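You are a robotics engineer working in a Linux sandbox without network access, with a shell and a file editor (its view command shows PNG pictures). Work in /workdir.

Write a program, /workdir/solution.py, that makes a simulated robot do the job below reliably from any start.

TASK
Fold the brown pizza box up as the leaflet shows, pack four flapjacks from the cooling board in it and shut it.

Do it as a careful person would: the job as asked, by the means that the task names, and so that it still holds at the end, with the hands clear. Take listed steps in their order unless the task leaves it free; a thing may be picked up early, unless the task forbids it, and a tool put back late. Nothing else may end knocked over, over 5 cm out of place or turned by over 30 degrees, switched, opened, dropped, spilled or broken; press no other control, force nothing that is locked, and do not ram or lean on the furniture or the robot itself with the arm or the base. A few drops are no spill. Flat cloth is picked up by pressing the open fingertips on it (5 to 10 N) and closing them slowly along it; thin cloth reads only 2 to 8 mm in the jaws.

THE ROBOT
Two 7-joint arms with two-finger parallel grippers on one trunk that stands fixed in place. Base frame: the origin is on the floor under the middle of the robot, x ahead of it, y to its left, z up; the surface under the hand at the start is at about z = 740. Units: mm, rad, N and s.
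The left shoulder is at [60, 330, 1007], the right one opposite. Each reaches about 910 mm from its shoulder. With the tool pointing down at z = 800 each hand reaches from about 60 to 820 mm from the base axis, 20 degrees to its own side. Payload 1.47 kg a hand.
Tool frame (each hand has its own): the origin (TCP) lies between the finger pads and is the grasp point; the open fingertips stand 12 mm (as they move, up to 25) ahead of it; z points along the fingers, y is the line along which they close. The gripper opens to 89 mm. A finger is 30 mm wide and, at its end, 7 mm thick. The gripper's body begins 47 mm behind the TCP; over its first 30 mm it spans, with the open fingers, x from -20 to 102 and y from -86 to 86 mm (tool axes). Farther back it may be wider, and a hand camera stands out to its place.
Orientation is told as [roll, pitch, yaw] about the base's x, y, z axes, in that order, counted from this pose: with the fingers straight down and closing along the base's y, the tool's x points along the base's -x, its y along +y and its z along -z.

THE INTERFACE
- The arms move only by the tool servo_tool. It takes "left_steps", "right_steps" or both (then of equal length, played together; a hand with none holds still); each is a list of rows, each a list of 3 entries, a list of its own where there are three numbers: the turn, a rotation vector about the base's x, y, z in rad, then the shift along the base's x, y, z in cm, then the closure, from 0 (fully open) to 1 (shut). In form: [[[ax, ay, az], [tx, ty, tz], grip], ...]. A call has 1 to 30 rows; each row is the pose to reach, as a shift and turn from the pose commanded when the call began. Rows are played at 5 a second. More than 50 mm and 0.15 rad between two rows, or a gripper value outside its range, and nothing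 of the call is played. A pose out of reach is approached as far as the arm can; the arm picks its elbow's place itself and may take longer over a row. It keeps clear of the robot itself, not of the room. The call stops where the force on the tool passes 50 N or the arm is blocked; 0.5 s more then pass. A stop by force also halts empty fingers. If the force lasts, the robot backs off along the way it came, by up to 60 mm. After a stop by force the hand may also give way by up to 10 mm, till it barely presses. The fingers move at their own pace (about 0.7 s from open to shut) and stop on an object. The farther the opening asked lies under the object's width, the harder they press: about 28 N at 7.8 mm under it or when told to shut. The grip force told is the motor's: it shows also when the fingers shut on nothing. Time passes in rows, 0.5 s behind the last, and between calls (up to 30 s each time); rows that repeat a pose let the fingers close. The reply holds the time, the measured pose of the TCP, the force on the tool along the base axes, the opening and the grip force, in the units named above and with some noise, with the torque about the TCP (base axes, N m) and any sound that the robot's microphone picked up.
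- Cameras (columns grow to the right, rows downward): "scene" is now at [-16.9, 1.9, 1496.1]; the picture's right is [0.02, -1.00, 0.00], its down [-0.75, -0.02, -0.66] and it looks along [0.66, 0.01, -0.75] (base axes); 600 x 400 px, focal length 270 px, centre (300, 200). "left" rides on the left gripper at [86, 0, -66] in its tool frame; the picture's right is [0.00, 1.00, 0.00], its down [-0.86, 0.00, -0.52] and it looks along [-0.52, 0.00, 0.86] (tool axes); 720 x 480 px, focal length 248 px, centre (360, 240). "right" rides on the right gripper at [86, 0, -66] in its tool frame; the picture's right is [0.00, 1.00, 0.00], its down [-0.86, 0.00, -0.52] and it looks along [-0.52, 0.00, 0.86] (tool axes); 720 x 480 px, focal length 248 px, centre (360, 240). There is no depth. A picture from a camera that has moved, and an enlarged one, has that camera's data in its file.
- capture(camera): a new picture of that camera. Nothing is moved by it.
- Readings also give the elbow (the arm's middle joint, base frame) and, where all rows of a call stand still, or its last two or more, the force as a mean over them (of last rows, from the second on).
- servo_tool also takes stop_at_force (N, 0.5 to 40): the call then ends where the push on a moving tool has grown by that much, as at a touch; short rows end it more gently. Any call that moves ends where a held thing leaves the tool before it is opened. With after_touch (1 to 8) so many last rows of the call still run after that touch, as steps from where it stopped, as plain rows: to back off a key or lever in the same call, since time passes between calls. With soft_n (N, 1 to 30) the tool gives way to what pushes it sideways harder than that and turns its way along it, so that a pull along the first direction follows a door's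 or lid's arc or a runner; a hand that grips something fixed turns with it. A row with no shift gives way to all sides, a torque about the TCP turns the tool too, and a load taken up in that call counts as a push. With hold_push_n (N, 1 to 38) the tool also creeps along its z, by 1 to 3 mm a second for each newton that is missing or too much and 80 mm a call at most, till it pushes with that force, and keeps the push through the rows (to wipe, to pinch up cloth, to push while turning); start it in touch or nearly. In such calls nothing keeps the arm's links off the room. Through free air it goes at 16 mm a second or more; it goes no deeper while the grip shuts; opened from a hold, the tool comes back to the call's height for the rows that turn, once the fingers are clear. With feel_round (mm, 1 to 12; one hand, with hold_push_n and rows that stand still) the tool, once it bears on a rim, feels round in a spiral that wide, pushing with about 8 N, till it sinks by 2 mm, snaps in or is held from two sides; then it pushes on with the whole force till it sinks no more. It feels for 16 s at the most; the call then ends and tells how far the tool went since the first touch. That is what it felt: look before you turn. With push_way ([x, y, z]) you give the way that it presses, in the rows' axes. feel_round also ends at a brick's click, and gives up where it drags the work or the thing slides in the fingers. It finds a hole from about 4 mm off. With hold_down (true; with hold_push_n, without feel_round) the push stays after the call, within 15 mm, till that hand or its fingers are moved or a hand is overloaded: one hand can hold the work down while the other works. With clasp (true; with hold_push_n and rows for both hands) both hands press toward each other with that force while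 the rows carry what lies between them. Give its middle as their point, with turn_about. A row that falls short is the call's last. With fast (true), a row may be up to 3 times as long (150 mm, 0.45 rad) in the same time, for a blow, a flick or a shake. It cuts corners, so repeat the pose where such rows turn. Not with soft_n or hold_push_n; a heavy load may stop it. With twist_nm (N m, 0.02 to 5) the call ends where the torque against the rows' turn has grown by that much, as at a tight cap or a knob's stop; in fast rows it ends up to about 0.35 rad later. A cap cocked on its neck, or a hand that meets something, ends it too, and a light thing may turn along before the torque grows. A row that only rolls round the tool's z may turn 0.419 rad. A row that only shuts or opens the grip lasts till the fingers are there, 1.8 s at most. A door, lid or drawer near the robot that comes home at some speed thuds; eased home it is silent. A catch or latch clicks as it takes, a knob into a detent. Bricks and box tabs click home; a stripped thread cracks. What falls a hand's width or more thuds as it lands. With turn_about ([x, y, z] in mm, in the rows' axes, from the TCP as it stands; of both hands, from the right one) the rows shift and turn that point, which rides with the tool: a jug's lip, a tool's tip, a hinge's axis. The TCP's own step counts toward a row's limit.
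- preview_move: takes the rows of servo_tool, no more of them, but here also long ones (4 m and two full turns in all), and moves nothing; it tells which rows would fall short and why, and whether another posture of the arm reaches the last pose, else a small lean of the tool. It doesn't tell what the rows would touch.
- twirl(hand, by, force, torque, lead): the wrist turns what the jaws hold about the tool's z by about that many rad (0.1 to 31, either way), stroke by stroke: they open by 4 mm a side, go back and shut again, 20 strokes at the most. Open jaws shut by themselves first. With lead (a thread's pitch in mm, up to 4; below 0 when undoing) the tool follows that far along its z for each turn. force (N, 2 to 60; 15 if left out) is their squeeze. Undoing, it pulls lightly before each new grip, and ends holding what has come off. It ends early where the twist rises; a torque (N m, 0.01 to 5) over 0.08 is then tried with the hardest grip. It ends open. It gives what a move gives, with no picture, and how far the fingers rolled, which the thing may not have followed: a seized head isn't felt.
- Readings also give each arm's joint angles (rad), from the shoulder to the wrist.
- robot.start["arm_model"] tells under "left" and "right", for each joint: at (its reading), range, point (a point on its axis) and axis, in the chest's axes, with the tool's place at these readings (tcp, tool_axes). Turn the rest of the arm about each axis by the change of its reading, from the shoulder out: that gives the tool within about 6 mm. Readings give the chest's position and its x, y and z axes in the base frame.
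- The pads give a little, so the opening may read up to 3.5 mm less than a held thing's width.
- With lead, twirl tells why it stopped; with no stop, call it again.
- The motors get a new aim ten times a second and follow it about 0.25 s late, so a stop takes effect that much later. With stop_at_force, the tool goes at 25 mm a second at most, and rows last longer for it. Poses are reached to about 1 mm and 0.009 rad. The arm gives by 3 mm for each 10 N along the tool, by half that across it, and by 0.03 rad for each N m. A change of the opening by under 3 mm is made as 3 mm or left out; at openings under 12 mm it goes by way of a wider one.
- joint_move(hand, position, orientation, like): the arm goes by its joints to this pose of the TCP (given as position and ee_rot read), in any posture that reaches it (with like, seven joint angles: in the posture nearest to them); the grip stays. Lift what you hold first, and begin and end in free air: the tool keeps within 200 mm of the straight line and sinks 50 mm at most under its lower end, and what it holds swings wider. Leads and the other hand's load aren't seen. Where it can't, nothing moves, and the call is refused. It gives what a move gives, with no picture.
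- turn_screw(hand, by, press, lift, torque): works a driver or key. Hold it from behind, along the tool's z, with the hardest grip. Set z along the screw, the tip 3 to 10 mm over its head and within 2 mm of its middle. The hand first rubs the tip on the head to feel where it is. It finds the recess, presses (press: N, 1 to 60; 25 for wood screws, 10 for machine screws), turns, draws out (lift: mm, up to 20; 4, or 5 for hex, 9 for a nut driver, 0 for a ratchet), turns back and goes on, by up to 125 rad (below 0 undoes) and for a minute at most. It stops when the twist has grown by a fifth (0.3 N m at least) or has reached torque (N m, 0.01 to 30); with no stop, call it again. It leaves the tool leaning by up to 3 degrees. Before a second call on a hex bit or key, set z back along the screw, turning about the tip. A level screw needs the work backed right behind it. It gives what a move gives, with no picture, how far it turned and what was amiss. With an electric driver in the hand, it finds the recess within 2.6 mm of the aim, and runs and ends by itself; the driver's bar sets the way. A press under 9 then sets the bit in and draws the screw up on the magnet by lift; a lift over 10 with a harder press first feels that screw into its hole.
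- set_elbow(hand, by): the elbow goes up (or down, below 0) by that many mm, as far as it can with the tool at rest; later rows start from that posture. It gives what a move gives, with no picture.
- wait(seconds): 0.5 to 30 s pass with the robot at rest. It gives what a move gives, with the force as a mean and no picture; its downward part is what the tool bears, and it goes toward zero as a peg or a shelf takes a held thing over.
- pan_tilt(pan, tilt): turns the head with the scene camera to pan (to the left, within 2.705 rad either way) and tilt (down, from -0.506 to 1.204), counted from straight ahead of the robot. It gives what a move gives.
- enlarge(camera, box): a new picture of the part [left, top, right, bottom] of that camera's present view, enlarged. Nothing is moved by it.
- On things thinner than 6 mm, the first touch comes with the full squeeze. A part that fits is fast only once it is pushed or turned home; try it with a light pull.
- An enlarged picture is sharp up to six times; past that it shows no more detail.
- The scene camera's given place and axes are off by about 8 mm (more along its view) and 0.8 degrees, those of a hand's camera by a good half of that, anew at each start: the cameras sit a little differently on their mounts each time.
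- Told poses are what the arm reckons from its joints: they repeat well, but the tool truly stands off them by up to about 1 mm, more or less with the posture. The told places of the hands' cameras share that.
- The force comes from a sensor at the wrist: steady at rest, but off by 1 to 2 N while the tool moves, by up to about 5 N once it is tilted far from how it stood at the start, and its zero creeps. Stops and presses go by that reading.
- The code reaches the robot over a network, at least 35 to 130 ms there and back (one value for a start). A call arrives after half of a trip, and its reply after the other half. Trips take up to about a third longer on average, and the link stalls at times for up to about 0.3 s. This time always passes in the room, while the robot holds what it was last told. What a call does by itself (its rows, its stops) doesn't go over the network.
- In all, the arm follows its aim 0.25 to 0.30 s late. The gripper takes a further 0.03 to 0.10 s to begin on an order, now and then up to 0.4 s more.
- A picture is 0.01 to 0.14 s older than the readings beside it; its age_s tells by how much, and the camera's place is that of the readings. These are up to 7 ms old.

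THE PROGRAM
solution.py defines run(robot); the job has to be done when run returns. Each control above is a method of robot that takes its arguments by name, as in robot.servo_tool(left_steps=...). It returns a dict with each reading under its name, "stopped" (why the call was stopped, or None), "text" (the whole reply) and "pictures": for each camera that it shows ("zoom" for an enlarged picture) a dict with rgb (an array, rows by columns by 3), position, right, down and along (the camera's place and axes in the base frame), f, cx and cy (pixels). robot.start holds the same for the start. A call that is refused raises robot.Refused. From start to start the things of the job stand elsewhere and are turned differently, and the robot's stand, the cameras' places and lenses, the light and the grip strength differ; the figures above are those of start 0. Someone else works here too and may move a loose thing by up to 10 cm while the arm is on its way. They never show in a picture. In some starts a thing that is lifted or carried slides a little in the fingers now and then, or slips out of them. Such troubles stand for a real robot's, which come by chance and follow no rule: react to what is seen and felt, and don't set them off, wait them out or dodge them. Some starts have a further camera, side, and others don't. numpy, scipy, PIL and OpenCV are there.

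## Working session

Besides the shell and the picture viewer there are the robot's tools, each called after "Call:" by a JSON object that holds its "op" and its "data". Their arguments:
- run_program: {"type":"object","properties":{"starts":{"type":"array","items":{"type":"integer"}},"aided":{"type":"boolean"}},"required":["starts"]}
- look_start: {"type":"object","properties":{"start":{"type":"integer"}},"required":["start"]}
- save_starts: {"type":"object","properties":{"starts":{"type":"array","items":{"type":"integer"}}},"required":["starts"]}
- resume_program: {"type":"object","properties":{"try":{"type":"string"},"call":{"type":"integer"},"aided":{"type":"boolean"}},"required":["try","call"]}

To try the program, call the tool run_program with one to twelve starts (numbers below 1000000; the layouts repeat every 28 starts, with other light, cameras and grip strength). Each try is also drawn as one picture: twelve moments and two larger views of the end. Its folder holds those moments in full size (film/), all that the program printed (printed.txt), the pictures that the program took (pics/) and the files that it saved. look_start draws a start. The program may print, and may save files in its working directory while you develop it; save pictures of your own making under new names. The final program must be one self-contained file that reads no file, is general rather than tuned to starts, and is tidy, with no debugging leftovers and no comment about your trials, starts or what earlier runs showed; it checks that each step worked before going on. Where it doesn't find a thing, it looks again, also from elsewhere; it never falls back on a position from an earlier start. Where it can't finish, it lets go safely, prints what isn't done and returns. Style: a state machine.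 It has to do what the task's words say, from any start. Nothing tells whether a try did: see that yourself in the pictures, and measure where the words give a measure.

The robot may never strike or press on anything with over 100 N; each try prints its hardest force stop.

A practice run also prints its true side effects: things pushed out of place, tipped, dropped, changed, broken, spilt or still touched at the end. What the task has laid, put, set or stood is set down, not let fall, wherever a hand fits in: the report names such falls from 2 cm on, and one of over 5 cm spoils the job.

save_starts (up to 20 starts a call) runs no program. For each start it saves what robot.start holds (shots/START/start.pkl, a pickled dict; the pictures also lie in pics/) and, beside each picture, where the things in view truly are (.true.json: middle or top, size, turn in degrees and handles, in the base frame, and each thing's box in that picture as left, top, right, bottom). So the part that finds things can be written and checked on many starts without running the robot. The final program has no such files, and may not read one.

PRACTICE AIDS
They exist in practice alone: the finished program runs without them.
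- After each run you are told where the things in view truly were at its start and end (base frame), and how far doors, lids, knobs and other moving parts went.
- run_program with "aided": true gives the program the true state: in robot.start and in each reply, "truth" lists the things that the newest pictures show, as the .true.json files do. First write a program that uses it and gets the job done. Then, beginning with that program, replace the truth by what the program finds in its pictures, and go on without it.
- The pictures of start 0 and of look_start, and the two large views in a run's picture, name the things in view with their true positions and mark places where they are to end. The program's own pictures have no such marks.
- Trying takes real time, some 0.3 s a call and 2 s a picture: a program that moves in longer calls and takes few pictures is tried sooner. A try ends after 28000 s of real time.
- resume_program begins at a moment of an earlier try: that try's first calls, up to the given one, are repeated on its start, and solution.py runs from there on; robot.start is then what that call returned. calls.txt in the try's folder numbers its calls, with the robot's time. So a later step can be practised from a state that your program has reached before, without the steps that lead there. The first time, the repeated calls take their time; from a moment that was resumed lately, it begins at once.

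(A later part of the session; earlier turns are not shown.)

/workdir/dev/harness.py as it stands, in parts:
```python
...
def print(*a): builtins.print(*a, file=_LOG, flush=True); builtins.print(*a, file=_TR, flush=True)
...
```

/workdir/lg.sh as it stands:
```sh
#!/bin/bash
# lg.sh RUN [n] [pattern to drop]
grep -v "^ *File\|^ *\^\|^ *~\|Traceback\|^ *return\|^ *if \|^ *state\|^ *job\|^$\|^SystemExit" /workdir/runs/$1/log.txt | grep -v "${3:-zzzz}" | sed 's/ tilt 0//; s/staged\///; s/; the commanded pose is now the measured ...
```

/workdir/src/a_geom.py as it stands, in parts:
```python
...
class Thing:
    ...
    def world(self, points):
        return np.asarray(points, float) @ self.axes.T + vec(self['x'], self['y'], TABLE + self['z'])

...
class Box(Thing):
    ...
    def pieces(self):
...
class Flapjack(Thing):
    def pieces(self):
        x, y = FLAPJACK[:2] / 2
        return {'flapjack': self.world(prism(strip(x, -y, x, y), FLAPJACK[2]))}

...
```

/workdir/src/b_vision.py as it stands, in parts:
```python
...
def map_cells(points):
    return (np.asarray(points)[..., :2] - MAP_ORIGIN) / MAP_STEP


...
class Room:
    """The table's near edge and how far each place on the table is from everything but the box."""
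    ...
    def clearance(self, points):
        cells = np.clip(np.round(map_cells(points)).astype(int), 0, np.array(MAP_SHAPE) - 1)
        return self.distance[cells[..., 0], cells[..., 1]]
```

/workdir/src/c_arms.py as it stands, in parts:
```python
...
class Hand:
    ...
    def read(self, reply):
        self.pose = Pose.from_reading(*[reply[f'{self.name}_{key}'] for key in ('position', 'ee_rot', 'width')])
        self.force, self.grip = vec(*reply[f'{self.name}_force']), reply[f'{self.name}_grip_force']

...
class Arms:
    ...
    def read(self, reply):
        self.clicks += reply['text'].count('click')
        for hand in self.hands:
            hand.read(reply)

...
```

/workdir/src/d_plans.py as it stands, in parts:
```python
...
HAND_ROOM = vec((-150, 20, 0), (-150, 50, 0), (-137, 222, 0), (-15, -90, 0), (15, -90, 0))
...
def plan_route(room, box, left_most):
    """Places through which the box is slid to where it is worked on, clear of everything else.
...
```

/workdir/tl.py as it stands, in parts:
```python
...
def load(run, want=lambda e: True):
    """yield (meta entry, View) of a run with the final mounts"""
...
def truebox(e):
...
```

Call:
{"op": "run_program", "data": {"starts": [4,9,10,11,13,14,15,16,20,21,23,25], "aided": true}}

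```text
start 4: the program ran to its end; ended at 860 s after 482 calls; force stops 0; side effects: none; picture: runs/071_start4/film.png
truly, at the start (base frame, mm): brown pizza box middle [646.0, -124.0, 741.0], turned 140.0 degrees; flapjack middle [572.0, 156.0, 759.0], turned -98.0 degrees; brown pizza box inside top [645.0, -125.0, 743.0], turned 140.0 degrees; flapjack middle [726.0, 146.0, 759.0], turned -95.0 degrees; flapjack middle [494.0, 137.0, 759.0], turned -91.0 degrees; flapjack middle [648.0, 127.0, 759.0], turned -88.0 degrees; brown pizza box right back ear middle [501.0, -134.0, 741.0], turned to 0.0 degrees (shut 90.0, open 0.0); brown pizza box right lid wing middle [446.0, -217.0, 741.0], turned to 0.0 degrees (shut 90.0, open 0.0); brown pizza box lid middle [521.0, -276.0, 741.0], turned to 0.0 degrees (shut 90.0, open 0.0); brown pizza box back wall middle [582.0, -202.0, 741.0], turned to -0.0 degrees (shut 90.0, open 0.0); brown pizza box right side middle [565.0, -57.0, 741.0], turned to -0.0 degrees (shut 90.0, open 0.0); brown pizza box lid flap middle [464.0, -346.0, 741.0], turned to 0.0 degrees (shut 90.0, open 0.0); brown pizza box left lid wing middle [593.0, -339.0, 741.0], turned to 0.0 degrees (shut 90.0, open 0.0); brown pizza box left back ear middle [664.0, -269.0, 741.0], turned to 0.0 degrees (shut 90.0, open 0.0); brown pizza box right front ear middle [630.0, 22.0, 741.0], turned to -0.0 degrees (shut 90.0, open 0.0); brown pizza box front wall middle [710.0, -46.0, 741.0], turned to -0.0 degrees (shut 90.0, open 0.0)
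truly, at the end (base frame, mm): brown pizza box middle [522.0, -46.0, 741.0], turned 179.0 degrees; brown pizza box inside top [522.0, -47.0, 743.0], turned 179.0 degrees
truly, parts that move: brown pizza box right back ear turns from 90 (shut) to 0 (open) degrees: 0 at the start, -41 to 161.3 on the way, 89.4 at the end; brown pizza box right lid wing turns from 90 (shut) to 0 (open) degrees: 0 at the start, 0 to 161.3 on the way, 96.2 at the end; brown pizza box lid turns from 90 (shut) to 0 (open) degrees: 0 at the start, -3.7 to 92 on the way, 92 at the end; brown pizza box back wall turns from 90 (shut) to 0 (open) degrees: -0 at the start, -1.2 to 90.5 on the way, 87.4 at the end; brown pizza box right side turns from 90 (shut) to 0 (open) degrees: -0 at the start, -0.1 to 149.8 on the way, 89.4 at the end; brown pizza box lid flap turns from 90 (shut) to 0 (open) degrees: 0 at the start, 0 to 116.9 on the way, 87.5 at the end; brown pizza box left lid wing turns from 90 (shut) to 0 (open) degrees: 0 at the start, 0 to 164.8 on the way, 98.2 at the end; brown pizza box left back ear turns from 90 (shut) to 0 (open) degrees: 0 at the start, -27.9 to 159.1 on the way, 89.4 at the end

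start 9: the program ran to its end; ended at 668 s after 386 calls; force stops 0; side effects: none; picture: runs/071_start9/film.png
truly, at the start (base frame, mm): brown pizza box middle [573.0, 17.0, 741.0], turned -173.0 degrees; flapjack middle [697.0, 242.0, 759.0], turned -115.0 degrees; brown pizza box inside top [573.0, 15.0, 743.0], turned -173.0 degrees; flapjack middle [775.0, 223.0, 759.0], turned -122.0 degrees; flapjack middle [643.0, 302.0, 759.0], turned -125.0 degrees; flapjack middle [565.0, 321.0, 759.0], turned -118.0 degrees; brown pizza box right back ear middle [481.0, -96.0, 741.0], turned to 0.0 degrees (shut 90.0, open 0.0); brown pizza box right side middle [468.0, 4.0, 741.0], turned to -0.0 degrees (shut 90.0, open 0.0); brown pizza box right lid wing middle [503.0, -193.0, 741.0], turned to 0.0 degrees (shut 90.0, open 0.0); brown pizza box back wall middle [585.0, -83.0, 741.0], turned to -0.0 degrees (shut 90.0, open 0.0); brown pizza box lid middle [597.0, -178.0, 741.0], turned to 0.0 degrees (shut 90.0, open 0.0); brown pizza box right front ear middle [455.0, 105.0, 741.0], turned to -0.0 degrees (shut 90.0, open 0.0); brown pizza box front wall middle [560.0, 117.0, 741.0], turned to -0.0 degrees (shut 90.0, open 0.0); brown pizza box lid flap middle [608.0, -268.0, 741.0], turned to 0.0 degrees (shut 90.0, open 0.0); brown pizza box left back ear middle [690.0, -70.0, 741.0], turned to 0.0 degrees (shut 90.0, open 0.0); brown pizza box left lid wing middle [692.0, -169.0, 741.0], turned to 0.0 degrees (shut 90.0, open 0.0)
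truly, at the end (base frame, mm): brown pizza box middle [512.0, -64.0, 741.0], turned -178.0 degrees; brown pizza box inside top [512.0, -66.0, 743.0], turned -178.0 degrees
truly, parts that move: brown pizza box right back ear turns from 90 (shut) to 0 (open) degrees: 0 at the start, -51.3 to 160.3 on the way, 89.4 at the end; brown pizza box right side turns from 90 (shut) to 0 (open) degrees: -0 at the start, -0 to 152.5 on the way, 89.9 at the end; brown pizza box right lid wing turns from 90 (shut) to 0 (open) degrees: 0 at the start, 0 to 162.1 on the way, 96.5 at the end; brown pizza box back wall turns from 90 (shut) to 0 (open) degrees: -0 at the start, -1.2 to 90.5 on the way, 87.5 at the end; brown pizza box lid turns from 90 (shut) to 0 (open) degrees: 0 at the start, -3.4 to 94.1 on the way, 94.1 at the end; brown pizza box right front ear turns from 90 (shut) to 0 (open) degrees: -0 at the start, -51.4 to 144.4 on the way, 89.6 at the end; brown pizza box front wall turns from 90 (shut) to 0 (open) degrees: -0 at the start, -0 to 91.1 on the way, 89.4 at the end; brown pizza box lid flap turns from 90 (shut) to 0 (open) degrees: 0 at the start, 0 to 114.7 on the way, 85.6 at the end

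start 10: the program ran to its end; ended at 838 s after 480 calls; force stops 0; side effects: none; picture: runs/071_start10/film.png
truly, at the start (base frame, mm): brown pizza box middle [537.0, -81.0, 741.0], turned 156.0 degrees; flapjack middle [480.0, 200.0, 759.0], turned -41.0 degrees; brown pizza box inside top [537.0, -82.0, 743.0], turned 156.0 degrees; flapjack middle [586.0, 311.0, 759.0], turned -38.0 degrees; flapjack middle [622.0, 383.0, 759.0], turned -45.0 degrees; flapjack middle [516.0, 272.0, 759.0], turned -48.0 degrees; cooling board middle [551.0, 291.0, 745.0], turned -44.0 degrees; brown pizza box back wall middle [496.0, -173.0, 741.0], turned to -0.0 degrees (shut 90.0, open 0.0); brown pizza box right side middle [441.0, -38.0, 741.0], turned to -0.0 degrees (shut 90.0, open 0.0); brown pizza box right back ear middle [400.0, -129.0, 741.0], turned to 0.0 degrees (shut 90.0, open 0.0); brown pizza box left side middle [634.0, -124.0, 741.0], turned to -0.0 degrees (shut 90.0, open 0.0); brown pizza box front wall middle [578.0, 11.0, 741.0], turned to -0.0 degrees (shut 90.0, open 0.0); brown pizza box left back ear middle [593.0, -215.0, 741.0], turned to 0.0 degrees (shut 90.0, open 0.0); brown pizza box right front ear middle [483.0, 56.0, 741.0], turned to -0.0 degrees (shut 90.0, open 0.0); brown pizza box lid middle [457.0, -260.0, 741.0], turned to 0.0 degrees (shut 90.0, open 0.0); brown pizza box wall top middle [589.0, 36.0, 741.0], turned to -0.0 degrees (shut 90.0, open 0.0)
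truly, at the end (base frame, mm): brown pizza box middle [535.0, -63.0, 741.0], turned -177.0 degrees; brown pizza box inside top [535.0, -65.0, 743.0], turned -177.0 degrees; flapjack middle [506.0, -98.0, 752.0], turned 93.0 degrees; flapjack middle [563.0, -33.0, 752.0], turned 93.0 degrees; flapjack middle [504.0, -36.0, 752.0], turned 93.0 degrees; cooling board middle [551.0, 291.0, 745.0], turned -44.0 degrees
truly, parts that move: brown pizza box back wall turns from 90 (shut) to 0 (open) degrees: -0 at the start, -0.6 to 90.6 on the way, 87.6 at the end; brown pizza box right side turns from 90 (shut) to 0 (open) degrees: -0 at the start, -0 to 147.6 on the way, 89.5 at the end; brown pizza box right back ear turns from 90 (shut) to 0 (open) degrees: 0 at the start, -31.6 to 158.5 on the way, 90.5 at the end; brown pizza box left side turns from 90 (shut) to 0 (open) degrees: -0 at the start, -0 to 146.3 on the way, 89.5 at the end; brown pizza box front wall turns from 90 (shut) to 0 (open) degrees: -0 at the start, -0 to 91.8 on the way, 89.4 at the end; brown pizza box left back ear turns from 90 (shut) to 0 (open) degrees: 0 at the start, -27.9 to 162.3 on the way, 90.6 at the end; brown pizza box right front ear turns from 90 (shut) to 0 (open) degrees: -0 at the start, -31.7 to 145.9 on the way, 89.6 at the end; brown pizza box lid turns from 90 (shut) to 0 (open) degrees: 0 at the start, -3.7 to 93.8 on the way, 93.8 at the end

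start 11: the program ran to its end; ended at 767 s after 445 calls; force stops 0; side effects: none; picture: runs/071_start11/film.png
truly, at the start (base frame, mm): brown pizza box middle [484.0, -180.0, 741.0], turned -138.0 degrees; flapjack middle [633.0, 208.0, 759.0], turned 108.0 degrees; brown pizza box inside top [485.0, -181.0, 743.0], turned -138.0 degrees; flapjack middle [416.0, 124.0, 759.0], turned 104.0 degrees; flapjack middle [565.0, 164.0, 759.0], turned 101.0 degrees; flapjack middle [484.0, 167.0, 759.0], turned 111.0 degrees; brown pizza box right side middle [406.0, -251.0, 741.0], turned to 0.0 degrees (shut 90.0, open 0.0); brown pizza box front wall middle [416.0, -106.0, 741.0], turned to -0.0 degrees (shut 90.0, open 0.0); brown pizza box back wall middle [552.0, -255.0, 741.0], turned to -0.0 degrees (shut 90.0, open 0.0); brown pizza box wall top middle [397.0, -85.0, 741.0], turned to -0.0 degrees (shut 90.0, open 0.0); brown pizza box right front ear middle [337.0, -175.0, 741.0], turned to -0.0 degrees (shut 90.0, open 0.0); brown pizza box left side middle [562.0, -109.0, 741.0], turned to -0.0 degrees (shut 90.0, open 0.0); brown pizza box right back ear middle [473.0, -325.0, 741.0], turned to 0.0 degrees (shut 90.0, open 0.0); brown pizza box inner wall middle [379.0, -65.0, 741.0], turned to 0.0 degrees (shut 90.0, open 0.0); brown pizza box left front ear middle [493.0, -33.0, 741.0], turned to -0.0 degrees (shut 90.0, open 0.0); brown pizza box left back ear middle [629.0, -183.0, 741.0], turned to 0.0 degrees (shut 90.0, open 0.0)
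truly, at the end (base frame, mm): brown pizza box middle [500.0, -42.0, 741.0], turned -180.0 degrees; brown pizza box inside top [500.0, -44.0, 743.0], turned -180.0 degrees; flapjack middle [469.0, -76.0, 752.0], turned 90.0 degrees; flapjack middle [529.0, -19.0, 752.0], turned 90.0 degrees; flapjack middle [469.0, -18.0, 752.0], turned 91.0 degrees
truly, parts that move: brown pizza box right side turns from 90 (shut) to 0 (open) degrees: 0 at the start, 0 to 146.6 on the way, 89.6 at the end; brown pizza box front wall turns from 90 (shut) to 0 (open) degrees: -0 at the start, -0 to 92 on the way, 89.4 at the end; brown pizza box back wall turns from 90 (shut) to 0 (open) degrees: -0 at the start, -0.2 to 90.6 on the way, 87.6 at the end; brown pizza box wall top turns from 90 (shut) to 0 (open) degrees: -0 at the start, -0.1 to 89.6 on the way, 84 at the end; brown pizza box right front ear turns from 90 (shut) to 0 (open) degrees: -0 at the start, -27.9 to 144.7 on the way, 89.6 at the end; brown pizza box left side turns from 90 (shut) to 0 (open) degrees: -0 at the start, -0 to 146.6 on the way, 89.7 at the end; brown pizza box right back ear turns from 90 (shut) to 0 (open) degrees: 0 at the start, -27.9 to 159.2 on the way, 90.5 at the end; brown pizza box inner wall turns from 90 (shut) to 0 (open) degrees: 0 at the start, 0 to 109.5 on the way, 95.1 at the end

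start 13: the program ran to its end; ended at 806 s after 448 calls; force stops 0; side effects: none; picture: runs/071_start13/film.png
truly, at the start (base frame, mm): brown pizza box middle [634.0, -69.0, 741.0], turned 115.0 degrees; flapjack middle [577.0, 316.0, 759.0], turned -15.0 degrees; brown pizza box inside top [633.0, -70.0, 743.0], turned 115.0 degrees; flapjack middle [527.0, 252.0, 759.0], turned -25.0 degrees; flapjack middle [581.0, 396.0, 759.0], turned -22.0 degrees; flapjack middle [522.0, 172.0, 759.0], turned -18.0 degrees; brown pizza box lid middle [457.0, -153.0, 741.0], turned to -0.0 degrees (shut 90.0, open 0.0); brown pizza box right lid wing middle [413.0, -68.0, 741.0], turned to 0.0 degrees (shut 90.0, open 0.0); brown pizza box back wall middle [543.0, -112.0, 741.0], turned to -0.0 degrees (shut 90.0, open 0.0); brown pizza box right back ear middle [499.0, -17.0, 741.0], turned to 0.0 degrees (shut 90.0, open 0.0); brown pizza box lid flap middle [375.0, -192.0, 741.0], turned to -0.0 degrees (shut 90.0, open 0.0); brown pizza box left lid wing middle [495.0, -240.0, 741.0], turned to 0.0 degrees (shut 90.0, open 0.0); brown pizza box left back ear middle [589.0, -207.0, 741.0], turned to 0.0 degrees (shut 90.0, open 0.0); brown pizza box right side middle [589.0, 27.0, 741.0], turned to 0.0 degrees (shut 90.0, open 0.0); cooling board middle [552.0, 284.0, 745.0], turned -21.0 degrees; brown pizza box left side middle [680.0, -164.0, 741.0], turned to -0.0 degrees (shut 90.0, open 0.0)
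truly, at the end (base frame, mm): brown pizza box middle [508.0, -47.0, 741.0], turned 180.0 degrees; brown pizza box inside top [508.0, -49.0, 743.0], turned 180.0 degrees; cooling board middle [552.0, 284.0, 745.0], turned -21.0 degrees
truly, parts that move: brown pizza box lid turns from 90 (shut) to 0 (open) degrees: -0 at the start, -3.7 to 93.3 on the way, 93.3 at the end; brown pizza box right lid wing turns from 90 (shut) to 0 (open) degrees: 0 at the start, 0 to 165.2 on the way, 98.4 at the end; brown pizza box back wall turns from 90 (shut) to 0 (open) degrees: -0 at the start, -1.1 to 90.6 on the way, 87.6 at the end; brown pizza box right back ear turns from 90 (shut) to 0 (open) degrees: 0 at the start, -29.5 to 160.5 on the way, 91.3 at the end; brown pizza box lid flap turns from 90 (shut) to 0 (open) degrees: -0 at the start, -0 to 118.7 on the way, 86.4 at the end; brown pizza box left lid wing turns from 90 (shut) to 0 (open) degrees: 0 at the start, -0.1 to 162.5 on the way, 96.8 at the end; brown pizza box left back ear turns from 90 (shut) to 0 (open) degrees: 0 at the start, -27.9 to 160.1 on the way, 91.4 at the end; brown pizza box right side turns from 90 (shut) to 0 (open) degrees: 0 at the start, 0 to 147.1 on the way, 89.5 at the end

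start 14: the program ran to its end; ended at 381 s after 225 calls; force stops 0; side effects: bake box is still touched; picture: runs/071_start14/film.png
truly, at the start (base frame, mm): brown pizza box middle [593.0, -144.0, 741.0], turned -169.0 degrees; flapjack middle [492.0, 199.0, 759.0], turned -35.0 degrees; brown pizza box inside top [593.0, -146.0, 743.0], turned -169.0 degrees; flapjack middle [553.0, 253.0, 759.0], turned -25.0 degrees; flapjack middle [572.0, 331.0, 759.0], turned -33.0 degrees; flapjack middle [473.0, 121.0, 759.0], turned -29.0 degrees; brown pizza box right front ear middle [470.0, -64.0, 741.0], turned to -0.0 degrees (shut 90.0, open 0.0); cooling board middle [522.0, 226.0, 745.0], turned -31.0 degrees; brown pizza box right side middle [489.0, -165.0, 741.0], turned to -0.0 degrees (shut 90.0, open 0.0); brown pizza box front wall middle [573.0, -45.0, 741.0], turned to -0.0 degrees (shut 90.0, open 0.0); brown pizza box wall top middle [568.0, -18.0, 741.0], turned to -0.0 degrees (shut 90.0, open 0.0); brown pizza box right back ear middle [509.0, -263.0, 741.0], turned to 0.0 degrees (shut 90.0, open 0.0); brown pizza box inner wall middle [563.0, 8.0, 741.0], turned to 0.0 degrees (shut 90.0, open 0.0); brown pizza box back wall middle [613.0, -243.0, 741.0], turned to -0.0 degrees (shut 90.0, open 0.0); brown pizza box left front ear middle [677.0, -23.0, 741.0], turned to -0.0 degrees (shut 90.0, open 0.0); brown pizza box left side middle [697.0, -124.0, 741.0], turned to -0.0 degrees (shut 90.0, open 0.0)
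truly, at the end (base frame, mm): brown pizza box middle [509.0, -137.0, 741.0], turned -177.0 degrees; flapjack middle [494.0, 195.0, 759.0], turned -35.0 degrees; brown pizza box inside top [510.0, -139.0, 743.0], turned -177.0 degrees; flapjack middle [554.0, 249.0, 759.0], turned -25.0 degrees; flapjack middle [573.0, 327.0, 759.0], turned -32.0 degrees; flapjack middle [475.0, 117.0, 759.0], turned -28.0 degrees; brown pizza box left back ear middle [571.0, -206.0, 768.0], turned to 92.0 degrees (shut 90.0, open 0.0); brown pizza box back wall middle [515.0, -238.0, 741.0], turned to 0.0 degrees (shut 90.0, open 0.0); brown pizza box right back ear middle [456.0, -213.0, 768.0], turned to 92.3 degrees (shut 90.0, open 0.0); brown pizza box left side middle [594.0, -132.0, 766.0], turned to 83.4 degrees (shut 90.0, open 0.0); brown pizza box right side middle [425.0, -142.0, 766.0], turned to 83.5 degrees (shut 90.0, open 0.0); brown pizza box inner wall middle [500.0, 17.0, 742.0], turned to 0.0 degrees (shut 90.0, open 0.0); brown pizza box wall top middle [502.0, -10.0, 742.0], turned to -0.0 degrees (shut 90.0, open 0.0); brown pizza box front wall middle [503.0, -37.0, 742.0], turned to 0.0 degrees (shut 90.0, open 0.0); brown pizza box left front ear middle [560.0, -58.0, 769.0], turned to 83.1 degrees (shut 90.0, open 0.0); brown pizza box right front ear middle [450.0, -64.0, 769.0], turned to 83.5 degrees (shut 90.0, open 0.0)
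truly, parts that move: brown pizza box right front ear turns from 90 (shut) to 0 (open) degrees: -0 at the start, -27.9 to 144 on the way, 83.5 at the end; brown pizza box right side turns from 90 (shut) to 0 (open) degrees: -0 at the start, -0 to 146.5 on the way, 83.5 at the end; brown pizza box front wall turns from 90 (shut) to 0 (open) degrees: -0 at the start, -0 to -0 on the way, 0 at the end; brown pizza box wall top turns from 90 (shut) to 0 (open) degrees: -0 at the start, -0 to -0 on the way, -0 at the end; brown pizza box right back ear turns from 90 (shut) to 0 (open) degrees: 0 at the start, -27.9 to 159 on the way, 92.3 at the end; brown pizza box inner wall turns from 90 (shut) to 0 (open) degrees: 0 at the start, 0 to 0.1 on the way, 0 at the end; brown pizza box back wall turns from 90 (shut) to 0 (open) degrees: -0 at the start, -0 to -0 on the way, 0 at the end; brown pizza box left front ear turns from 90 (shut) to 0 (open) degrees: -0 at the start, -27.9 to 143.9 on the way, 83.1 at the end

start 15: the program ran to its end; ended at 735 s after 424 calls; force stops 0; side effects: none; picture: runs/071_start15/film.png
truly, at the start (base frame, mm): brown pizza box middle [583.0, -182.0, 741.0], turned 177.0 degrees; flapjack middle [599.0, 164.0, 759.0], turned 126.0 degrees; brown pizza box inside top [583.0, -184.0, 743.0], turned 177.0 degrees; flapjack middle [733.0, 242.0, 759.0], turned 123.0 degrees; flapjack middle [545.0, 105.0, 759.0], turned 119.0 degrees; flapjack middle [678.0, 182.0, 759.0], turned 116.0 degrees; cooling board middle [639.0, 174.0, 745.0], turned 120.0 degrees; brown pizza box right side middle [477.0, -177.0, 741.0], turned to -0.0 degrees (shut 90.0, open 0.0); brown pizza box right back ear middle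 [473.0, -277.0, 741.0], turned to 0.0 degrees (shut 90.0, open 0.0); brown pizza box right front ear middle [483.0, -75.0, 741.0], turned to -0.0 degrees (shut 90.0, open 0.0); brown pizza box back wall middle [578.0, -283.0, 741.0], turned to -0.0 degrees (shut 90.0, open 0.0); brown pizza box inner wall middle [591.0, -28.0, 741.0], turned to 0.0 degrees (shut 90.0, open 0.0); brown pizza box right lid wing middle [478.0, -377.0, 741.0], turned to 0.0 degrees (shut 90.0, open 0.0); brown pizza box front wall middle [588.0, -82.0, 741.0], turned to -0.0 degrees (shut 90.0, open 0.0); brown pizza box wall top middle [589.0, -54.0, 741.0], turned to -0.0 degrees (shut 90.0, open 0.0); brown pizza box lid middle [573.0, -379.0, 741.0], turned to 0.0 degrees (shut 90.0, open 0.0)
truly, at the end (base frame, mm): brown pizza box middle [504.0, -54.0, 741.0], turned 180.0 degrees; flapjack middle [535.0, -87.0, 752.0], turned 90.0 degrees; brown pizza box inside top [504.0, -56.0, 743.0], turned 180.0 degrees; flapjack middle [474.0, -87.0, 752.0], turned 90.0 degrees; flapjack middle [534.0, -28.0, 752.0], turned 90.0 degrees; flapjack middle [474.0, -30.0, 752.0], turned 90.0 degrees
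truly, parts that move: brown pizza box right side turns from 90 (shut) to 0 (open) degrees: -0 at the start, -0 to 145.3 on the way, 89.4 at the end; brown pizza box right back ear turns from 90 (shut) to 0 (open) degrees: 0 at the start, -25.7 to 160.3 on the way, 89.5 at the end; brown pizza box right front ear turns from 90 (shut) to 0 (open) degrees: -0 at the start, -25.7 to 143.3 on the way, 89.6 at the end; brown pizza box back wall turns from 90 (shut) to 0 (open) degrees: -0 at the start, -0.7 to 90.6 on the way, 87.5 at the end; brown pizza box inner wall turns from 90 (shut) to 0 (open) degrees: 0 at the start, 0 to 118.9 on the way, 100.5 at the end; brown pizza box right lid wing turns from 90 (shut) to 0 (open) degrees: 0 at the start, 0 to 161.8 on the way, 96.5 at the end; brown pizza box front wall turns from 90 (shut) to 0 (open) degrees: -0 at the start, -0 to 92.3 on the way, 89.5 at the end; brown pizza box wall top turns from 90 (shut) to 0 (open) degrees: -0 at the start, -0.1 to 86.1 on the way, 78.5 at the end

start 16: the program ran to its end; ended at 782 s after 436 calls; force stops 0; side effects: none; picture: runs/071_start16/film.png
truly, at the start (base frame, mm): brown pizza box middle [630.0, -126.0, 741.0], turned 159.0 degrees; flapjack middle [720.0, 334.0, 759.0], turned -173.0 degrees; brown pizza box inside top [629.0, -128.0, 743.0], turned 159.0 degrees; flapjack middle [731.0, 180.0, 759.0], turned -170.0 degrees; flapjack middle [749.0, 259.0, 759.0], turned -180.0 degrees; flapjack middle [761.0, 105.0, 759.0], turned -177.0 degrees; brown pizza box right back ear middle [496.0, -182.0, 741.0], turned to 0.0 degrees (shut 90.0, open 0.0); brown pizza box right side middle [531.0, -88.0, 741.0], turned to 0.0 degrees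 (shut 90.0, open 0.0); brown pizza box back wall middle [594.0, -220.0, 741.0], turned to -0.0 degrees (shut 90.0, open 0.0); brown pizza box right lid wing middle [469.0, -278.0, 741.0], turned to 0.0 degrees (shut 90.0, open 0.0); brown pizza box lid middle [559.0, -310.0, 741.0], turned to -0.0 degrees (shut 90.0, open 0.0); brown pizza box right front ear middle [568.0, 7.0, 741.0], turned to -0.0 degrees (shut 90.0, open 0.0); brown pizza box left back ear middle [692.0, -258.0, 741.0], turned to 0.0 degrees (shut 90.0, open 0.0); brown pizza box front wall middle [666.0, -32.0, 741.0], turned to -0.0 degrees (shut 90.0, open 0.0); brown pizza box left side middle [729.0, -164.0, 741.0], turned to -0.0 degrees (shut 90.0, open 0.0); brown pizza box left lid wing middle [647.0, -347.0, 741.0], turned to 0.0 degrees (shut 90.0, open 0.0)
truly, at the end (base frame, mm): brown pizza box middle [558.0, -47.0, 741.0], turned -179.0 degrees; brown pizza box inside top [558.0, -49.0, 743.0], turned -179.0 degrees
truly, parts that move: brown pizza box right back ear turns from 90 (shut) to 0 (open) degrees: 0 at the start, -44.6 to 162.7 on the way, 89.9 at the end; brown pizza box right side turns from 90 (shut) to 0 (open) degrees: 0 at the start, 0 to 150.7 on the way, 89.8 at the end; brown pizza box back wall turns from 90 (shut) to 0 (open) degrees: -0 at the start, -1.2 to 90.6 on the way, 87.6 at the end; brown pizza box right lid wing turns from 90 (shut) to 0 (open) degrees: 0 at the start, 0 to 164.7 on the way, 98.2 at the end; brown pizza box lid turns from 90 (shut) to 0 (open) degrees: -0 at the start, -3.6 to 94.5 on the way, 94.5 at the end; brown pizza box right front ear turns from 90 (shut) to 0 (open) degrees: -0 at the start, -44.6 to 142.8 on the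 way, 89.6 at the end; brown pizza box left back ear turns from 90 (shut) to 0 (open) degrees: 0 at the start, -28.6 to 159.3 on the way, 89.8 at the end; brown pizza box front wall turns from 90 (shut) to 0 (open) degrees: -0 at the start, -0 to 91.8 on the way, 89.4 at the end

start 20: the program ran to its end; ended at 786 s after 437 calls; force stops 0; side effects: none; picture: runs/071_start20/film.png
truly, at the start (base frame, mm): brown pizza box middle [647.0, -210.0, 741.0], turned 131.0 degrees; flapjack middle [686.0, 288.0, 759.0], turned 148.0 degrees; brown pizza box inside top [646.0, -211.0, 743.0], turned 131.0 degrees; flapjack middle [574.0, 85.0, 759.0], turned 144.0 degrees; flapjack middle [662.0, 211.0, 759.0], turned 141.0 degrees; flapjack middle [598.0, 162.0, 759.0], turned 151.0 degrees; brown pizza box right back ear middle [502.0, -197.0, 741.0], turned to 0.0 degrees (shut 90.0, open 0.0); brown pizza box right lid wing middle [435.0, -270.0, 741.0], turned to 0.0 degrees (shut 90.0, open 0.0); brown pizza box right side middle [577.0, -130.0, 741.0], turned to 0.0 degrees (shut 90.0, open 0.0); brown pizza box back wall middle [572.0, -276.0, 741.0], turned to -0.0 degrees (shut 90.0, open 0.0); brown pizza box lid middle [500.0, -339.0, 741.0], turned to 0.0 degrees (shut 90.0, open 0.0); brown pizza box right front ear middle [654.0, -63.0, 741.0], turned to -0.0 degrees (shut 90.0, open 0.0); brown pizza box lid flap middle [432.0, -400.0, 741.0], turned to 0.0 degrees (shut 90.0, open 0.0); brown pizza box front wall middle [723.0, -143.0, 741.0], turned to -0.0 degrees (shut 90.0, open 0.0); brown pizza box left back ear middle [642.0, -355.0, 741.0], turned to 0.0 degrees (shut 90.0, open 0.0); brown pizza box left lid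 wing middle [561.0, -413.0, 741.0], turned to 0.0 degrees (shut 90.0, open 0.0)
truly, at the end (base frame, mm): brown pizza box middle [505.0, -62.0, 741.0], turned -180.0 degrees; brown pizza box inside top [505.0, -64.0, 743.0], turned -180.0 degrees; brown pizza box right back ear middle [451.0, -135.0, 766.0], turned to 90.3 degrees (shut 90.0, open 0.0)
truly, parts that move: brown pizza box right back ear turns from 90 (shut) to 0 (open) degrees: 0 at the start, -39.9 to 160.4 on the way, 90.3 at the end; brown pizza box right lid wing turns from 90 (shut) to 0 (open) degrees: 0 at the start, 0 to 167.1 on the way, 99.8 at the end; brown pizza box right side turns from 90 (shut) to 0 (open) degrees: 0 at the start, 0 to 149.5 on the way, 89.5 at the end; brown pizza box back wall turns from 90 (shut) to 0 (open) degrees: -0 at the start, -0.9 to 90.6 on the way, 87.6 at the end; brown pizza box lid turns from 90 (shut) to 0 (open) degrees: 0 at the start, -3.7 to 93.8 on the way, 93.8 at the end; brown pizza box right front ear turns from 90 (shut) to 0 (open) degrees: -0 at the start, -39.9 to 147.4 on the way, 89.6 at the end; brown pizza box lid flap turns from 90 (shut) to 0 (open) degrees: 0 at the start, 0 to 117.5 on the way, 86 at the end; brown pizza box front wall turns from 90 (shut) to 0 (open) degrees: -0 at the start, -0 to 91.3 on the way, 89.4 at the end

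start 21: the program ran to its end; ended at 697 s after 413 calls; force stops 0; side effects: none; picture: runs/071_start21/film.png
truly, at the start (base frame, mm): brown pizza box middle [637.0, -43.0, 741.0], turned 139.0 degrees; flapjack middle [691.0, 245.0, 759.0], turned -105.0 degrees; brown pizza box inside top [636.0, -44.0, 743.0], turned 139.0 degrees; flapjack middle [628.0, 295.0, 759.0], turned -115.0 degrees; flapjack middle [547.0, 301.0, 759.0], turned -108.0 degrees; flapjack middle [772.0, 240.0, 759.0], turned -113.0 degrees; brown pizza box right back ear middle [492.0, -49.0, 741.0], turned to 0.0 degrees (shut 90.0, open 0.0); brown pizza box right lid wing middle [435.0, -131.0, 741.0], turned to 0.0 degrees (shut 90.0, open 0.0); brown pizza box back wall middle [571.0, -119.0, 741.0], turned to -0.0 degrees (shut 90.0, open 0.0); brown pizza box lid middle [509.0, -191.0, 741.0], turned to 0.0 degrees (shut 90.0, open 0.0); brown pizza box right side middle [558.0, 27.0, 741.0], turned to 0.0 degrees (shut 90.0, open 0.0); brown pizza box lid flap middle [449.0, -260.0, 741.0], turned to 0.0 degrees (shut 90.0, open 0.0); brown pizza box left lid wing middle [579.0, -256.0, 741.0], turned to 0.0 degrees (shut 90.0, open 0.0); brown pizza box left back ear middle [651.0, -188.0, 741.0], turned to 0.0 degrees (shut 90.0, open 0.0); brown pizza box right front ear middle [625.0, 104.0, 741.0], turned to -0.0 degrees (shut 90.0, open 0.0); brown pizza box left side middle [717.0, -112.0, 741.0], turned to -0.0 degrees (shut 90.0, open 0.0)
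truly, at the end (base frame, mm): brown pizza box middle [506.0, -50.0, 741.0], turned 179.0 degrees; brown pizza box inside top [506.0, -52.0, 743.0], turned 179.0 degrees
truly, parts that move: brown pizza box right back ear turns from 90 (shut) to 0 (open) degrees: 0 at the start, -39.2 to 160.1 on the way, 89.4 at the end; brown pizza box right lid wing turns from 90 (shut) to 0 (open) degrees: 0 at the start, 0 to 166 on the way, 99 at the end; brown pizza box back wall turns from 90 (shut) to 0 (open) degrees: -0 at the start, -1.1 to 90.5 on the way, 87.5 at the end; brown pizza box lid turns from 90 (shut) to 0 (open) degrees: 0 at the start, -3.8 to 93.8 on the way, 93.8 at the end; brown pizza box right side turns from 90 (shut) to 0 (open) degrees: 0 at the start, 0 to 149.3 on the way, 89.6 at the end; brown pizza box lid flap turns from 90 (shut) to 0 (open) degrees: 0 at the start, 0 to 116 on the way, 85.9 at the end; brown pizza box left lid wing turns from 90 (shut) to 0 (open) degrees: 0 at the start, -0.1 to 163.2 on the way, 97.2 at the end; brown pizza box left back ear turns from 90 (shut) to 0 (open) degrees: 0 at the start, -27.9 to 160 on the way, 89.4 at the end

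start 23: the program ran to its end; ended at 691 s after 400 calls; force stops 0; side effects: none; picture: runs/071_start23/film.png
truly, at the start (base frame, mm): brown pizza box middle [522.0, -46.0, 741.0], turned 158.0 degrees; flapjack middle [530.0, 231.0, 759.0], turned 105.0 degrees; brown pizza box inside top [521.0, -48.0, 743.0], turned 158.0 degrees; flapjack middle [682.0, 255.0, 759.0], turned 101.0 degrees; flapjack middle [610.0, 220.0, 759.0], turned 95.0 degrees; flapjack middle [457.0, 196.0, 759.0], turned 97.0 degrees; brown pizza box back wall middle [485.0, -140.0, 741.0], turned to -0.0 degrees (shut 90.0, open 0.0); brown pizza box right back ear middle [387.0, -100.0, 741.0], turned to 0.0 degrees (shut 90.0, open 0.0); brown pizza box lid middle [450.0, -229.0, 741.0], turned to 0.0 degrees (shut 90.0, open 0.0); brown pizza box right lid wing middle [360.0, -196.0, 741.0], turned to 0.0 degrees (shut 90.0, open 0.0); brown pizza box right side middle [424.0, -7.0, 741.0], turned to 0.0 degrees (shut 90.0, open 0.0); brown pizza box left back ear middle [583.0, -178.0, 741.0], turned to 0.0 degrees (shut 90.0, open 0.0); cooling board middle [570.0, 226.0, 745.0], turned 99.0 degrees; brown pizza box left lid wing middle [537.0, -266.0, 741.0], turned to 0.0 degrees (shut 90.0, open 0.0); brown pizza box left side middle [620.0, -85.0, 741.0], turned to -0.0 degrees (shut 90.0, open 0.0); brown pizza box lid flap middle [416.0, -313.0, 741.0], turned to 0.0 degrees (shut 90.0, open 0.0)
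truly, at the end (base frame, mm): brown pizza box middle [521.0, -46.0, 741.0], turned 179.0 degrees; brown pizza box inside top [521.0, -47.0, 743.0], turned 179.0 degrees; cooling board middle [570.0, 226.0, 745.0], turned 99.0 degrees
truly, parts that move: brown pizza box back wall turns from 90 (shut) to 0 (open) degrees: -0 at the start, -1 to 90.5 on the way, 87.6 at the end; brown pizza box right back ear turns from 90 (shut) to 0 (open) degrees: 0 at the start, -27.9 to 159.3 on the way, 89.5 at the end; brown pizza box lid turns from 90 (shut) to 0 (open) degrees: 0 at the start, -3.7 to 93.6 on the way, 93.6 at the end; brown pizza box right lid wing turns from 90 (shut) to 0 (open) degrees: 0 at the start, 0 to 162.5 on the way, 97 at the end; brown pizza box right side turns from 90 (shut) to 0 (open) degrees: 0 at the start, 0 to 146.1 on the way, 89.5 at the end; brown pizza box left back ear turns from 90 (shut) to 0 (open) degrees: 0 at the start, -26.4 to 160.5 on the way, 90.5 at the end; brown pizza box left lid wing turns from 90 (shut) to 0 (open) degrees: 0 at the start, 0 to 162.4 on the way, 96.8 at the end; brown pizza box left side turns from 90 (shut) to 0 (open) degrees: -0 at the start, -0 to 145.6 on the way, 89.5 at the end

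start 25: the program ran to its end; ended at 733 s after 438 calls; force stops 0; side effects: none; picture: runs/071_start25/film.png
truly, at the start (base frame, mm): brown pizza box middle [577.0, -100.0, 741.0], turned 159.0 degrees; flapjack middle [571.0, 300.0, 759.0], turned 87.0 degrees; brown pizza box inside top [576.0, -101.0, 743.0], turned 159.0 degrees; flapjack middle [491.0, 289.0, 759.0], turned 79.0 degrees; flapjack middle [643.0, 264.0, 759.0], turned 77.0 degrees; flapjack middle [723.0, 275.0, 759.0], turned 83.0 degrees; cooling board middle [607.0, 282.0, 745.0], turned 81.0 degrees; brown pizza box right back ear middle [442.0, -155.0, 741.0], turned to 0.0 degrees (shut 90.0, open 0.0); brown pizza box right side middle [478.0, -61.0, 741.0], turned to -0.0 degrees (shut 90.0, open 0.0); brown pizza box right front ear middle [516.0, 34.0, 741.0], turned to -0.0 degrees (shut 90.0, open 0.0); brown pizza box right lid wing middle [415.0, -251.0, 741.0], turned to 0.0 degrees (shut 90.0, open 0.0); brown pizza box back wall middle [540.0, -194.0, 741.0], turned to -0.0 degrees (shut 90.0, open 0.0); brown pizza box inner wall middle [633.0, 45.0, 741.0], turned to 0.0 degrees (shut 90.0, open 0.0); brown pizza box lid middle [505.0, -283.0, 741.0], turned to 0.0 degrees (shut 90.0, open 0.0); brown pizza box wall top middle [623.0, 20.0, 741.0], turned to -0.0 degrees (shut 90.0, open 0.0); brown pizza box front wall middle [613.0, -6.0, 741.0], turned to -0.0 degrees (shut 90.0, open 0.0)
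truly, at the end (base frame, mm): brown pizza box middle [527.0, -53.0, 741.0], turned 180.0 degrees; brown pizza box inside top [527.0, -55.0, 743.0], turned 180.0 degrees; cooling board middle [607.0, 282.0, 745.0], turned 81.0 degrees
truly, parts that move: brown pizza box right back ear turns from 90 (shut) to 0 (open) degrees: 0 at the start, -32 to 160.6 on the way, 90.7 at the end; brown pizza box right side turns from 90 (shut) to 0 (open) degrees: -0 at the start, -0 to 147.7 on the way, 89.5 at the end; brown pizza box right front ear turns from 90 (shut) to 0 (open) degrees: -0 at the start, -32 to 144 on the way, 89.6 at the end; brown pizza box right lid wing turns from 90 (shut) to 0 (open) degrees: 0 at the start, 0 to 163.6 on the way, 97.5 at the end; brown pizza box back wall turns from 90 (shut) to 0 (open) degrees: -0 at the start, -1.2 to 90.6 on the way, 87.6 at the end; brown pizza box inner wall turns from 90 (shut) to 0 (open) degrees: 0 at the start, 0 to 120.2 on the way, 98.5 at the end; brown pizza box lid turns from 90 (shut) to 0 (open) degrees: 0 at the start, -3.1 to 93.4 on the way, 93.4 at the end; brown pizza box wall top turns from 90 (shut) to 0 (open) degrees: -0 at the start, -0.1 to 87.2 on the way, 80.5 at the end
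```

```bash
cd /workdir; cat > sm.sh <<'E'
#!/bin/bash
# sm.sh RUN : troubles and outcome of every start
for r in /workdir/runs/$1_start*; do echo "-- $(basename $r) $(grep -h 'cover' $r/log.txt | tail -1 | sed -E 's/ true.*//') $(grep -hc 'folded, packed and shut' $r/log.txt)"; grep -h "^While\|^Not done\|Error\|   ! " $r/log.txt | grep -v "click\|held thing left" | sed 's/staged\///; s/, approached as far as the arm can//' | cut -c1-${W:-170}; done
E
chmod +x sm.sh; ./sm.sh 071
```

```text
-- 071_start10   cover 4.20 1
While finding the flat box: the views of the blank do not agree.
While folding the sides up: the near side stands at only 46 degrees.
While packing the four flapjacks: the flapjack has slipped out.
-- 071_start11   cover 4.45 1
While rolling the front wall over: the front wall stays flat.
-- 071_start13   cover 4.26 1
While packing the four flapjacks: the flapjack has slipped out.
-- 071_start14 == recover::: 224 t=381 0
While rolling the front wall over: a finger lands on something beside the box.
While rolling the front wall over: a finger lands on something beside the box.
While rolling the front wall over: a finger lands on something beside the box.
While rolling the front wall over: the front wall stays flat.
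-- 071_start15   cover 4.15 1
   ! 189 raise_lid/swing_lid right hand out of reach: row 21 (row 21: joint 6, 7 at its end (1 is at the shoulder); short by 9.0 mm and 0.035 rad)
While raising the back wall and lid: the right hand does not get there.
   ! 191 clear_hands/let_go/draw_back right hand out of reach: row 1 (row 1: joint 6, 7 at its end (1 is at the shoulder); short by 9.0 mm and 0.0 rad)
While drawing the right hand back: the right hand does not get there.
-- 071_start16   cover 4.16 1
While folding the sides up: the near side stands at only 42 degrees.
-- 071_start20   cover 4.14 1
   ! 202 raise_lid/swing_lid right hand out of reach: row 20 (row 20: joint 6, 7 at its end (1 is at the shoulder); short by 6.0 mm and 0.017 rad)
While raising the back wall and lid: the right hand does not get there.
   ! 204 clear_hands/let_go/draw_back right hand out of reach: row 1 (row 1: joint 6, 7 at its end (1 is at the shoulder); short by 9.0 mm and 0.0 rad)
While drawing the right hand back: the right hand does not get there.
-- 071_start21   cover 4.21 1
-- 071_start23   cover 4.32 1
-- 071_start25   cover 4.19 1
-- 071_start4   cover 4.38 1
While folding the sides up: the near side stands at only 47 degrees.
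While rolling the front wall over: the front wall stays flat.
-- 071_start9   cover 4.21 1
```

```bash
cd /workdir; ./lg.sh 071_start14 60 | grep "locate\|review\|==\|While" | cut -c1-110; grep "raise_front" runs/071_start14/trace.txt | sed -E 's/ R  \[.*//' | cut -c1-120; for s in 15 20; do grep -B6 -A1 "raise_lid/swing_lid right hand out" runs/071_start$s/trace.txt | sed -E 's/staged\///' | cut -c1-170; done
```

```text
== survey 1 t=1
== align 25 t=40
#28 t=45 slide:locate (593 -144 191.3) err (0.5 0.0 0.3)
#38 t=54 slide:locate (556 -140 187.6) err (0.3 0.5 -0.4)
#41 t=56 slide:locate (556 -141 187.7) err (0.4 0.5 -0.3)
#54 t=67 slide:locate (513 -143 181.8) err (0.3 -0.4 -0.2)
== fold_sides 55 t=69
#59 t=72 hold_down:locate (513 -144 181.9) err (0.1 -0.6 -0.1)
#63 t=77 fold_sides:locate (513 -145 182.1) err (-0.6 -0.8 0.1)
#82 t=114 hold_down:locate (510 -138 181.5) err (0.3 -0.8 0.5) ffear -15/-12 fbear -15/-12
#86 t=119 fold_sides:locate (511 -139 181.6) err (-0.2 -0.6 0.6) ffear -15/-12 fbear -15/-12
== fold_ears 101 t=150
#103 t=152 fold_ears:locate (515 -137 182.5) err (0.0 0.8 0.5) ffear -15/-12 fbear -15/-12
#118 t=186 hold_down:locate (511 -130 183.3) err (1.4 0.6 0.3) fside 83/78 ffear -15/-12
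#122 t=192 fold_ears:locate (511 -130 183.3) err (0.5 0.7 0.3) fside 83/78 ffear -15/-12
== fold_front 133 t=223
#135 t=226 fold_front:locate (511 -131 183.4) err (0.2 -0.0 0.4)
While rolling the front wall over: a finger lands on something beside the box.
== recover 138 t=230
#153 t=257 recover:review (510 -133 183.4) err (0.2 0.5 0.4)
== fold_front: 154 t=259
#158 t=266 hold_down:locate (510 -133 183.3) err (0.4 0.6 0.3)
#162 t=271 fold_front:locate (511 -133 183.3) err (0.5 -0.0 0.3)
While rolling the front wall over: a finger lands on something beside the box.
== recover: 165 t=275
#180 t=302 recover:review (510 -136 183.4) err (-0.4 0.0 0.4)
== fold_front:: 181 t=305
#185 t=312 hold_down:locate (510 -136 183.3) err (-0.3 0.2 0.3)
#189 t=318 fold_front:locate (510 -136 183.3) err (-0.2 0.4 0.3)
While rolling the front wall over: a finger lands on something beside the box.
== recover:: 192 t=321
#207 t=350 recover:review (509 -137 183.4) err (-0.2 0.6 0.4)
== fold_front::: 208 t=353
#212 t=359 hold_down:locate (510 -138 183.3) err (0.5 0.4 0.3)
#216 t=364 fold_front:locate (509 -138 183.2) err (0.3 -0.6 0.2)
While rolling the front wall over: the front wall stays flat.
== recover::: 224 t=381
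  136 t=228 fold_front/raise_front/feel_table L* [  -1.  -141.3   10. ] w89.9 g3 F [-1.  -1.2  5.7]
  137 t=229 fold_front/raise_front/feel_table L* [  -0.8 -140.8   10.5] w89.6 g2 F [-0.1 -0.2  3.6]
  163 t=273 fold_front/raise_front/feel_table L* [  -0.8 -141.1   12.1] w89.2 g0 F [ 1.  -2.3  8.2]
  164 t=274 fold_front/raise_front/feel_table L* [  -0.6 -141.5   12. ] w88.7 g0 F [ 0.6 -0.2  1.5]
  190 t=319 fold_front/raise_front/feel_table L* [  -0.8 -141.8   12. ] w89.2 g1 F [-0.4 -1.8  8. ]
  191 t=320 fold_front/raise_front/feel_table L* [  -0.1 -141.8   12.3] w88.7 g0 F [0.9 0.4 2.3]
  217 t=366 fold_front/raise_front/feel_table L* [   1.8 -140.8    7.5] w88.7 g0 F [0.4 1.7 0.7]
  218 t=368 fold_front/raise_front/feel_table L* [   0.3 -140.6    5.2] w88.7 g0 F [-0.2  1.3  1.2]
  219 t=369 fold_front/raise_front/lean_on_edge L* [  -0.1 -130.     7.3] w88.7 g0 F [-0.  -0.5  0.3]
  220 t=373 staged/fold_front/raise_front L* [   0.3 -127.4    5.8] w88.7 g0 F [-0.2 -0.4  0.4]
  221 t=377 staged/fold_front/raise_front L* [  0.  -67.8 114.5] w88.7 g0 F [-0.1 -0.5  0.5]
  222 t=380 staged/fold_front/raise_front L* [  -0.5 -151.6   94.2] w88.7 g0 F [-0.4 -0.1  0.4]
#223 raise_front front wall 0/0.0
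  183 t=305 swing_lid/pinch_front/hover L  [  1.  -73.8  92. ] w35.6 g0 F [0.1 0.1 0.2] R* [ -0.1 200.2 199.9] w88.4 g0 F [ 0.2  0.3 -0.1]
  184 t=306 raise_lid/swing_lid/pinch_front L* [  0.1 -73.3 119. ] w88.9 g0 F [-0.3  0.1 -0.1] R  [ -0.1 200.2 199.9] w88.4 g0 F [0.4 0.3 0.2]
#186 t=306 pinch_front:locate (505 -71 180.2) err (0.5 0.2 0.2) tilt 0 wtop 90/84 iwall 90/95
  187 t=308 raise_lid/swing_lid/pinch_front L* [  0.3 -72.5  29. ] w35.6 g0 F [-0.1  0.1  0.1] R  [  0.  200.4 200. ] w88.4 g0 F [ 0.3  0.3 -0.1]
  188 t=310 raise_lid/swing_lid/pinch_front L* [  0.1 -73.1  29.1] w9.7 g25 F [-0.1  0.  -0.1] R  [  0.  200.4 199.9] w88.4 g0 F [ 0.   0.4 -0.1]
  189 t=314 raise_lid/swing_lid L* [ -0.3 -79.5  29.6] w9.7 g25 F [-0.1 -0.2  0.1] R* [  0.6 353.5  48.3] w0.0 g20 F [ 0.2  0.4 -0.5]
   ! 189 raise_lid/swing_lid right hand out of reach, approached as far as the arm can: row 21 (row 21: joint 6, 7 at its end (1 is at the shoulder); short by 9.0 mm and 
While raising the back wall and lid: the right hand does not get there.
  196 t=324 swing_lid/pinch_front/hover L  [  0.2 -74.1  90.2] w35.6 g0 F [0.4 0.1 0.1] R* [ -0.5 200.3 199.8] w88.8 g0 F [ 0.1 -0.3  0.5]
  197 t=325 raise_lid/swing_lid/pinch_front L* [  0.6 -73.4 119.9] w88.8 g0 F [-0.2  0.5 -0.3] R  [ -0.5 200.3 199.8] w88.8 g0 F [ 0.  -0.1  0.5]
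#199 t=325 pinch_front:locate (509 -83 180.0) err (0.3 -1.6 0.0) tilt 0 wtop 90/87
  200 t=328 raise_lid/swing_lid/pinch_front L* [ -0.6 -74.2  29.5] w36.0 g0 F [ 0.3  0.5 -0.2] R  [ -0.8 200.2 199.8] w88.8 g0 F [-0.  -0.1  0.7]
  201 t=331 raise_lid/swing_lid/pinch_front L* [  0.5 -73.3  29.8] w9.6 g28 F [ 0.3  0.3 -0.1] R  [ -0.8 200.2 199.8] w88.8 g0 F [-0.1 -0.1  0.7]
  202 t=336 raise_lid/swing_lid L* [  0.3 -79.4  29.8] w9.6 g28 F [ 0.2  0.6 -0.4] R* [  0.3 358.1  67.3] w0.0 g19 F [0.8 0.1 0.7]
   ! 202 raise_lid/swing_lid right hand out of reach, approached as far as the arm can: row 20 (row 20: joint 6, 7 at its end (1 is at the shoulder); short by 6.0 mm and 
While raising the back wall and lid: the right hand does not get there.
```

```bash
cd /workdir; python3 - <<'E'
exec(open('tl.py').read())
ims=[]
for e,v in load('071_start14',lambda e:e['n'] in (5,135) or (e['kind']=='scene' and e['n']<12)):
    print(e['n'],e['kind']); ims.append(cv2.resize(v.rgb,(720,480)))
    if e['kind']=='scene':
        b=truebox(e); room=Room(v,b); r=plan_route(room,b,-90)[-1]; print(room.edge,r['x'],r['y'],room.clearance(r.world(HAND_ROOM)),room.clearance(r.world([(x,-190,0) for x in (-60,-30,-15,0,15,30,60)])))
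        m=np.dstack([np.clip(room.distance*4+60,0,255)]*3).astype(np.uint8)
        for p in r.pieces().values(): cv2.polylines(m,[cv2.convexHull(map_cells(p)[:,::-1].astype(np.int32))],True,(255,0,0),1)
        m=m[::-1,::-1][60:300,60:420]; ims.append(cv2.resize(m,(720,480)))
Image.fromarray(np.hstack(ims[:3])).save('/tmp/m.png')
E
```

```text
5 scene
310.5 505 -140 [114.  114.  126.  117.  115.2] [52.1 27.6 17.4 12.  13.2 21.6 36.6]
135 left
```

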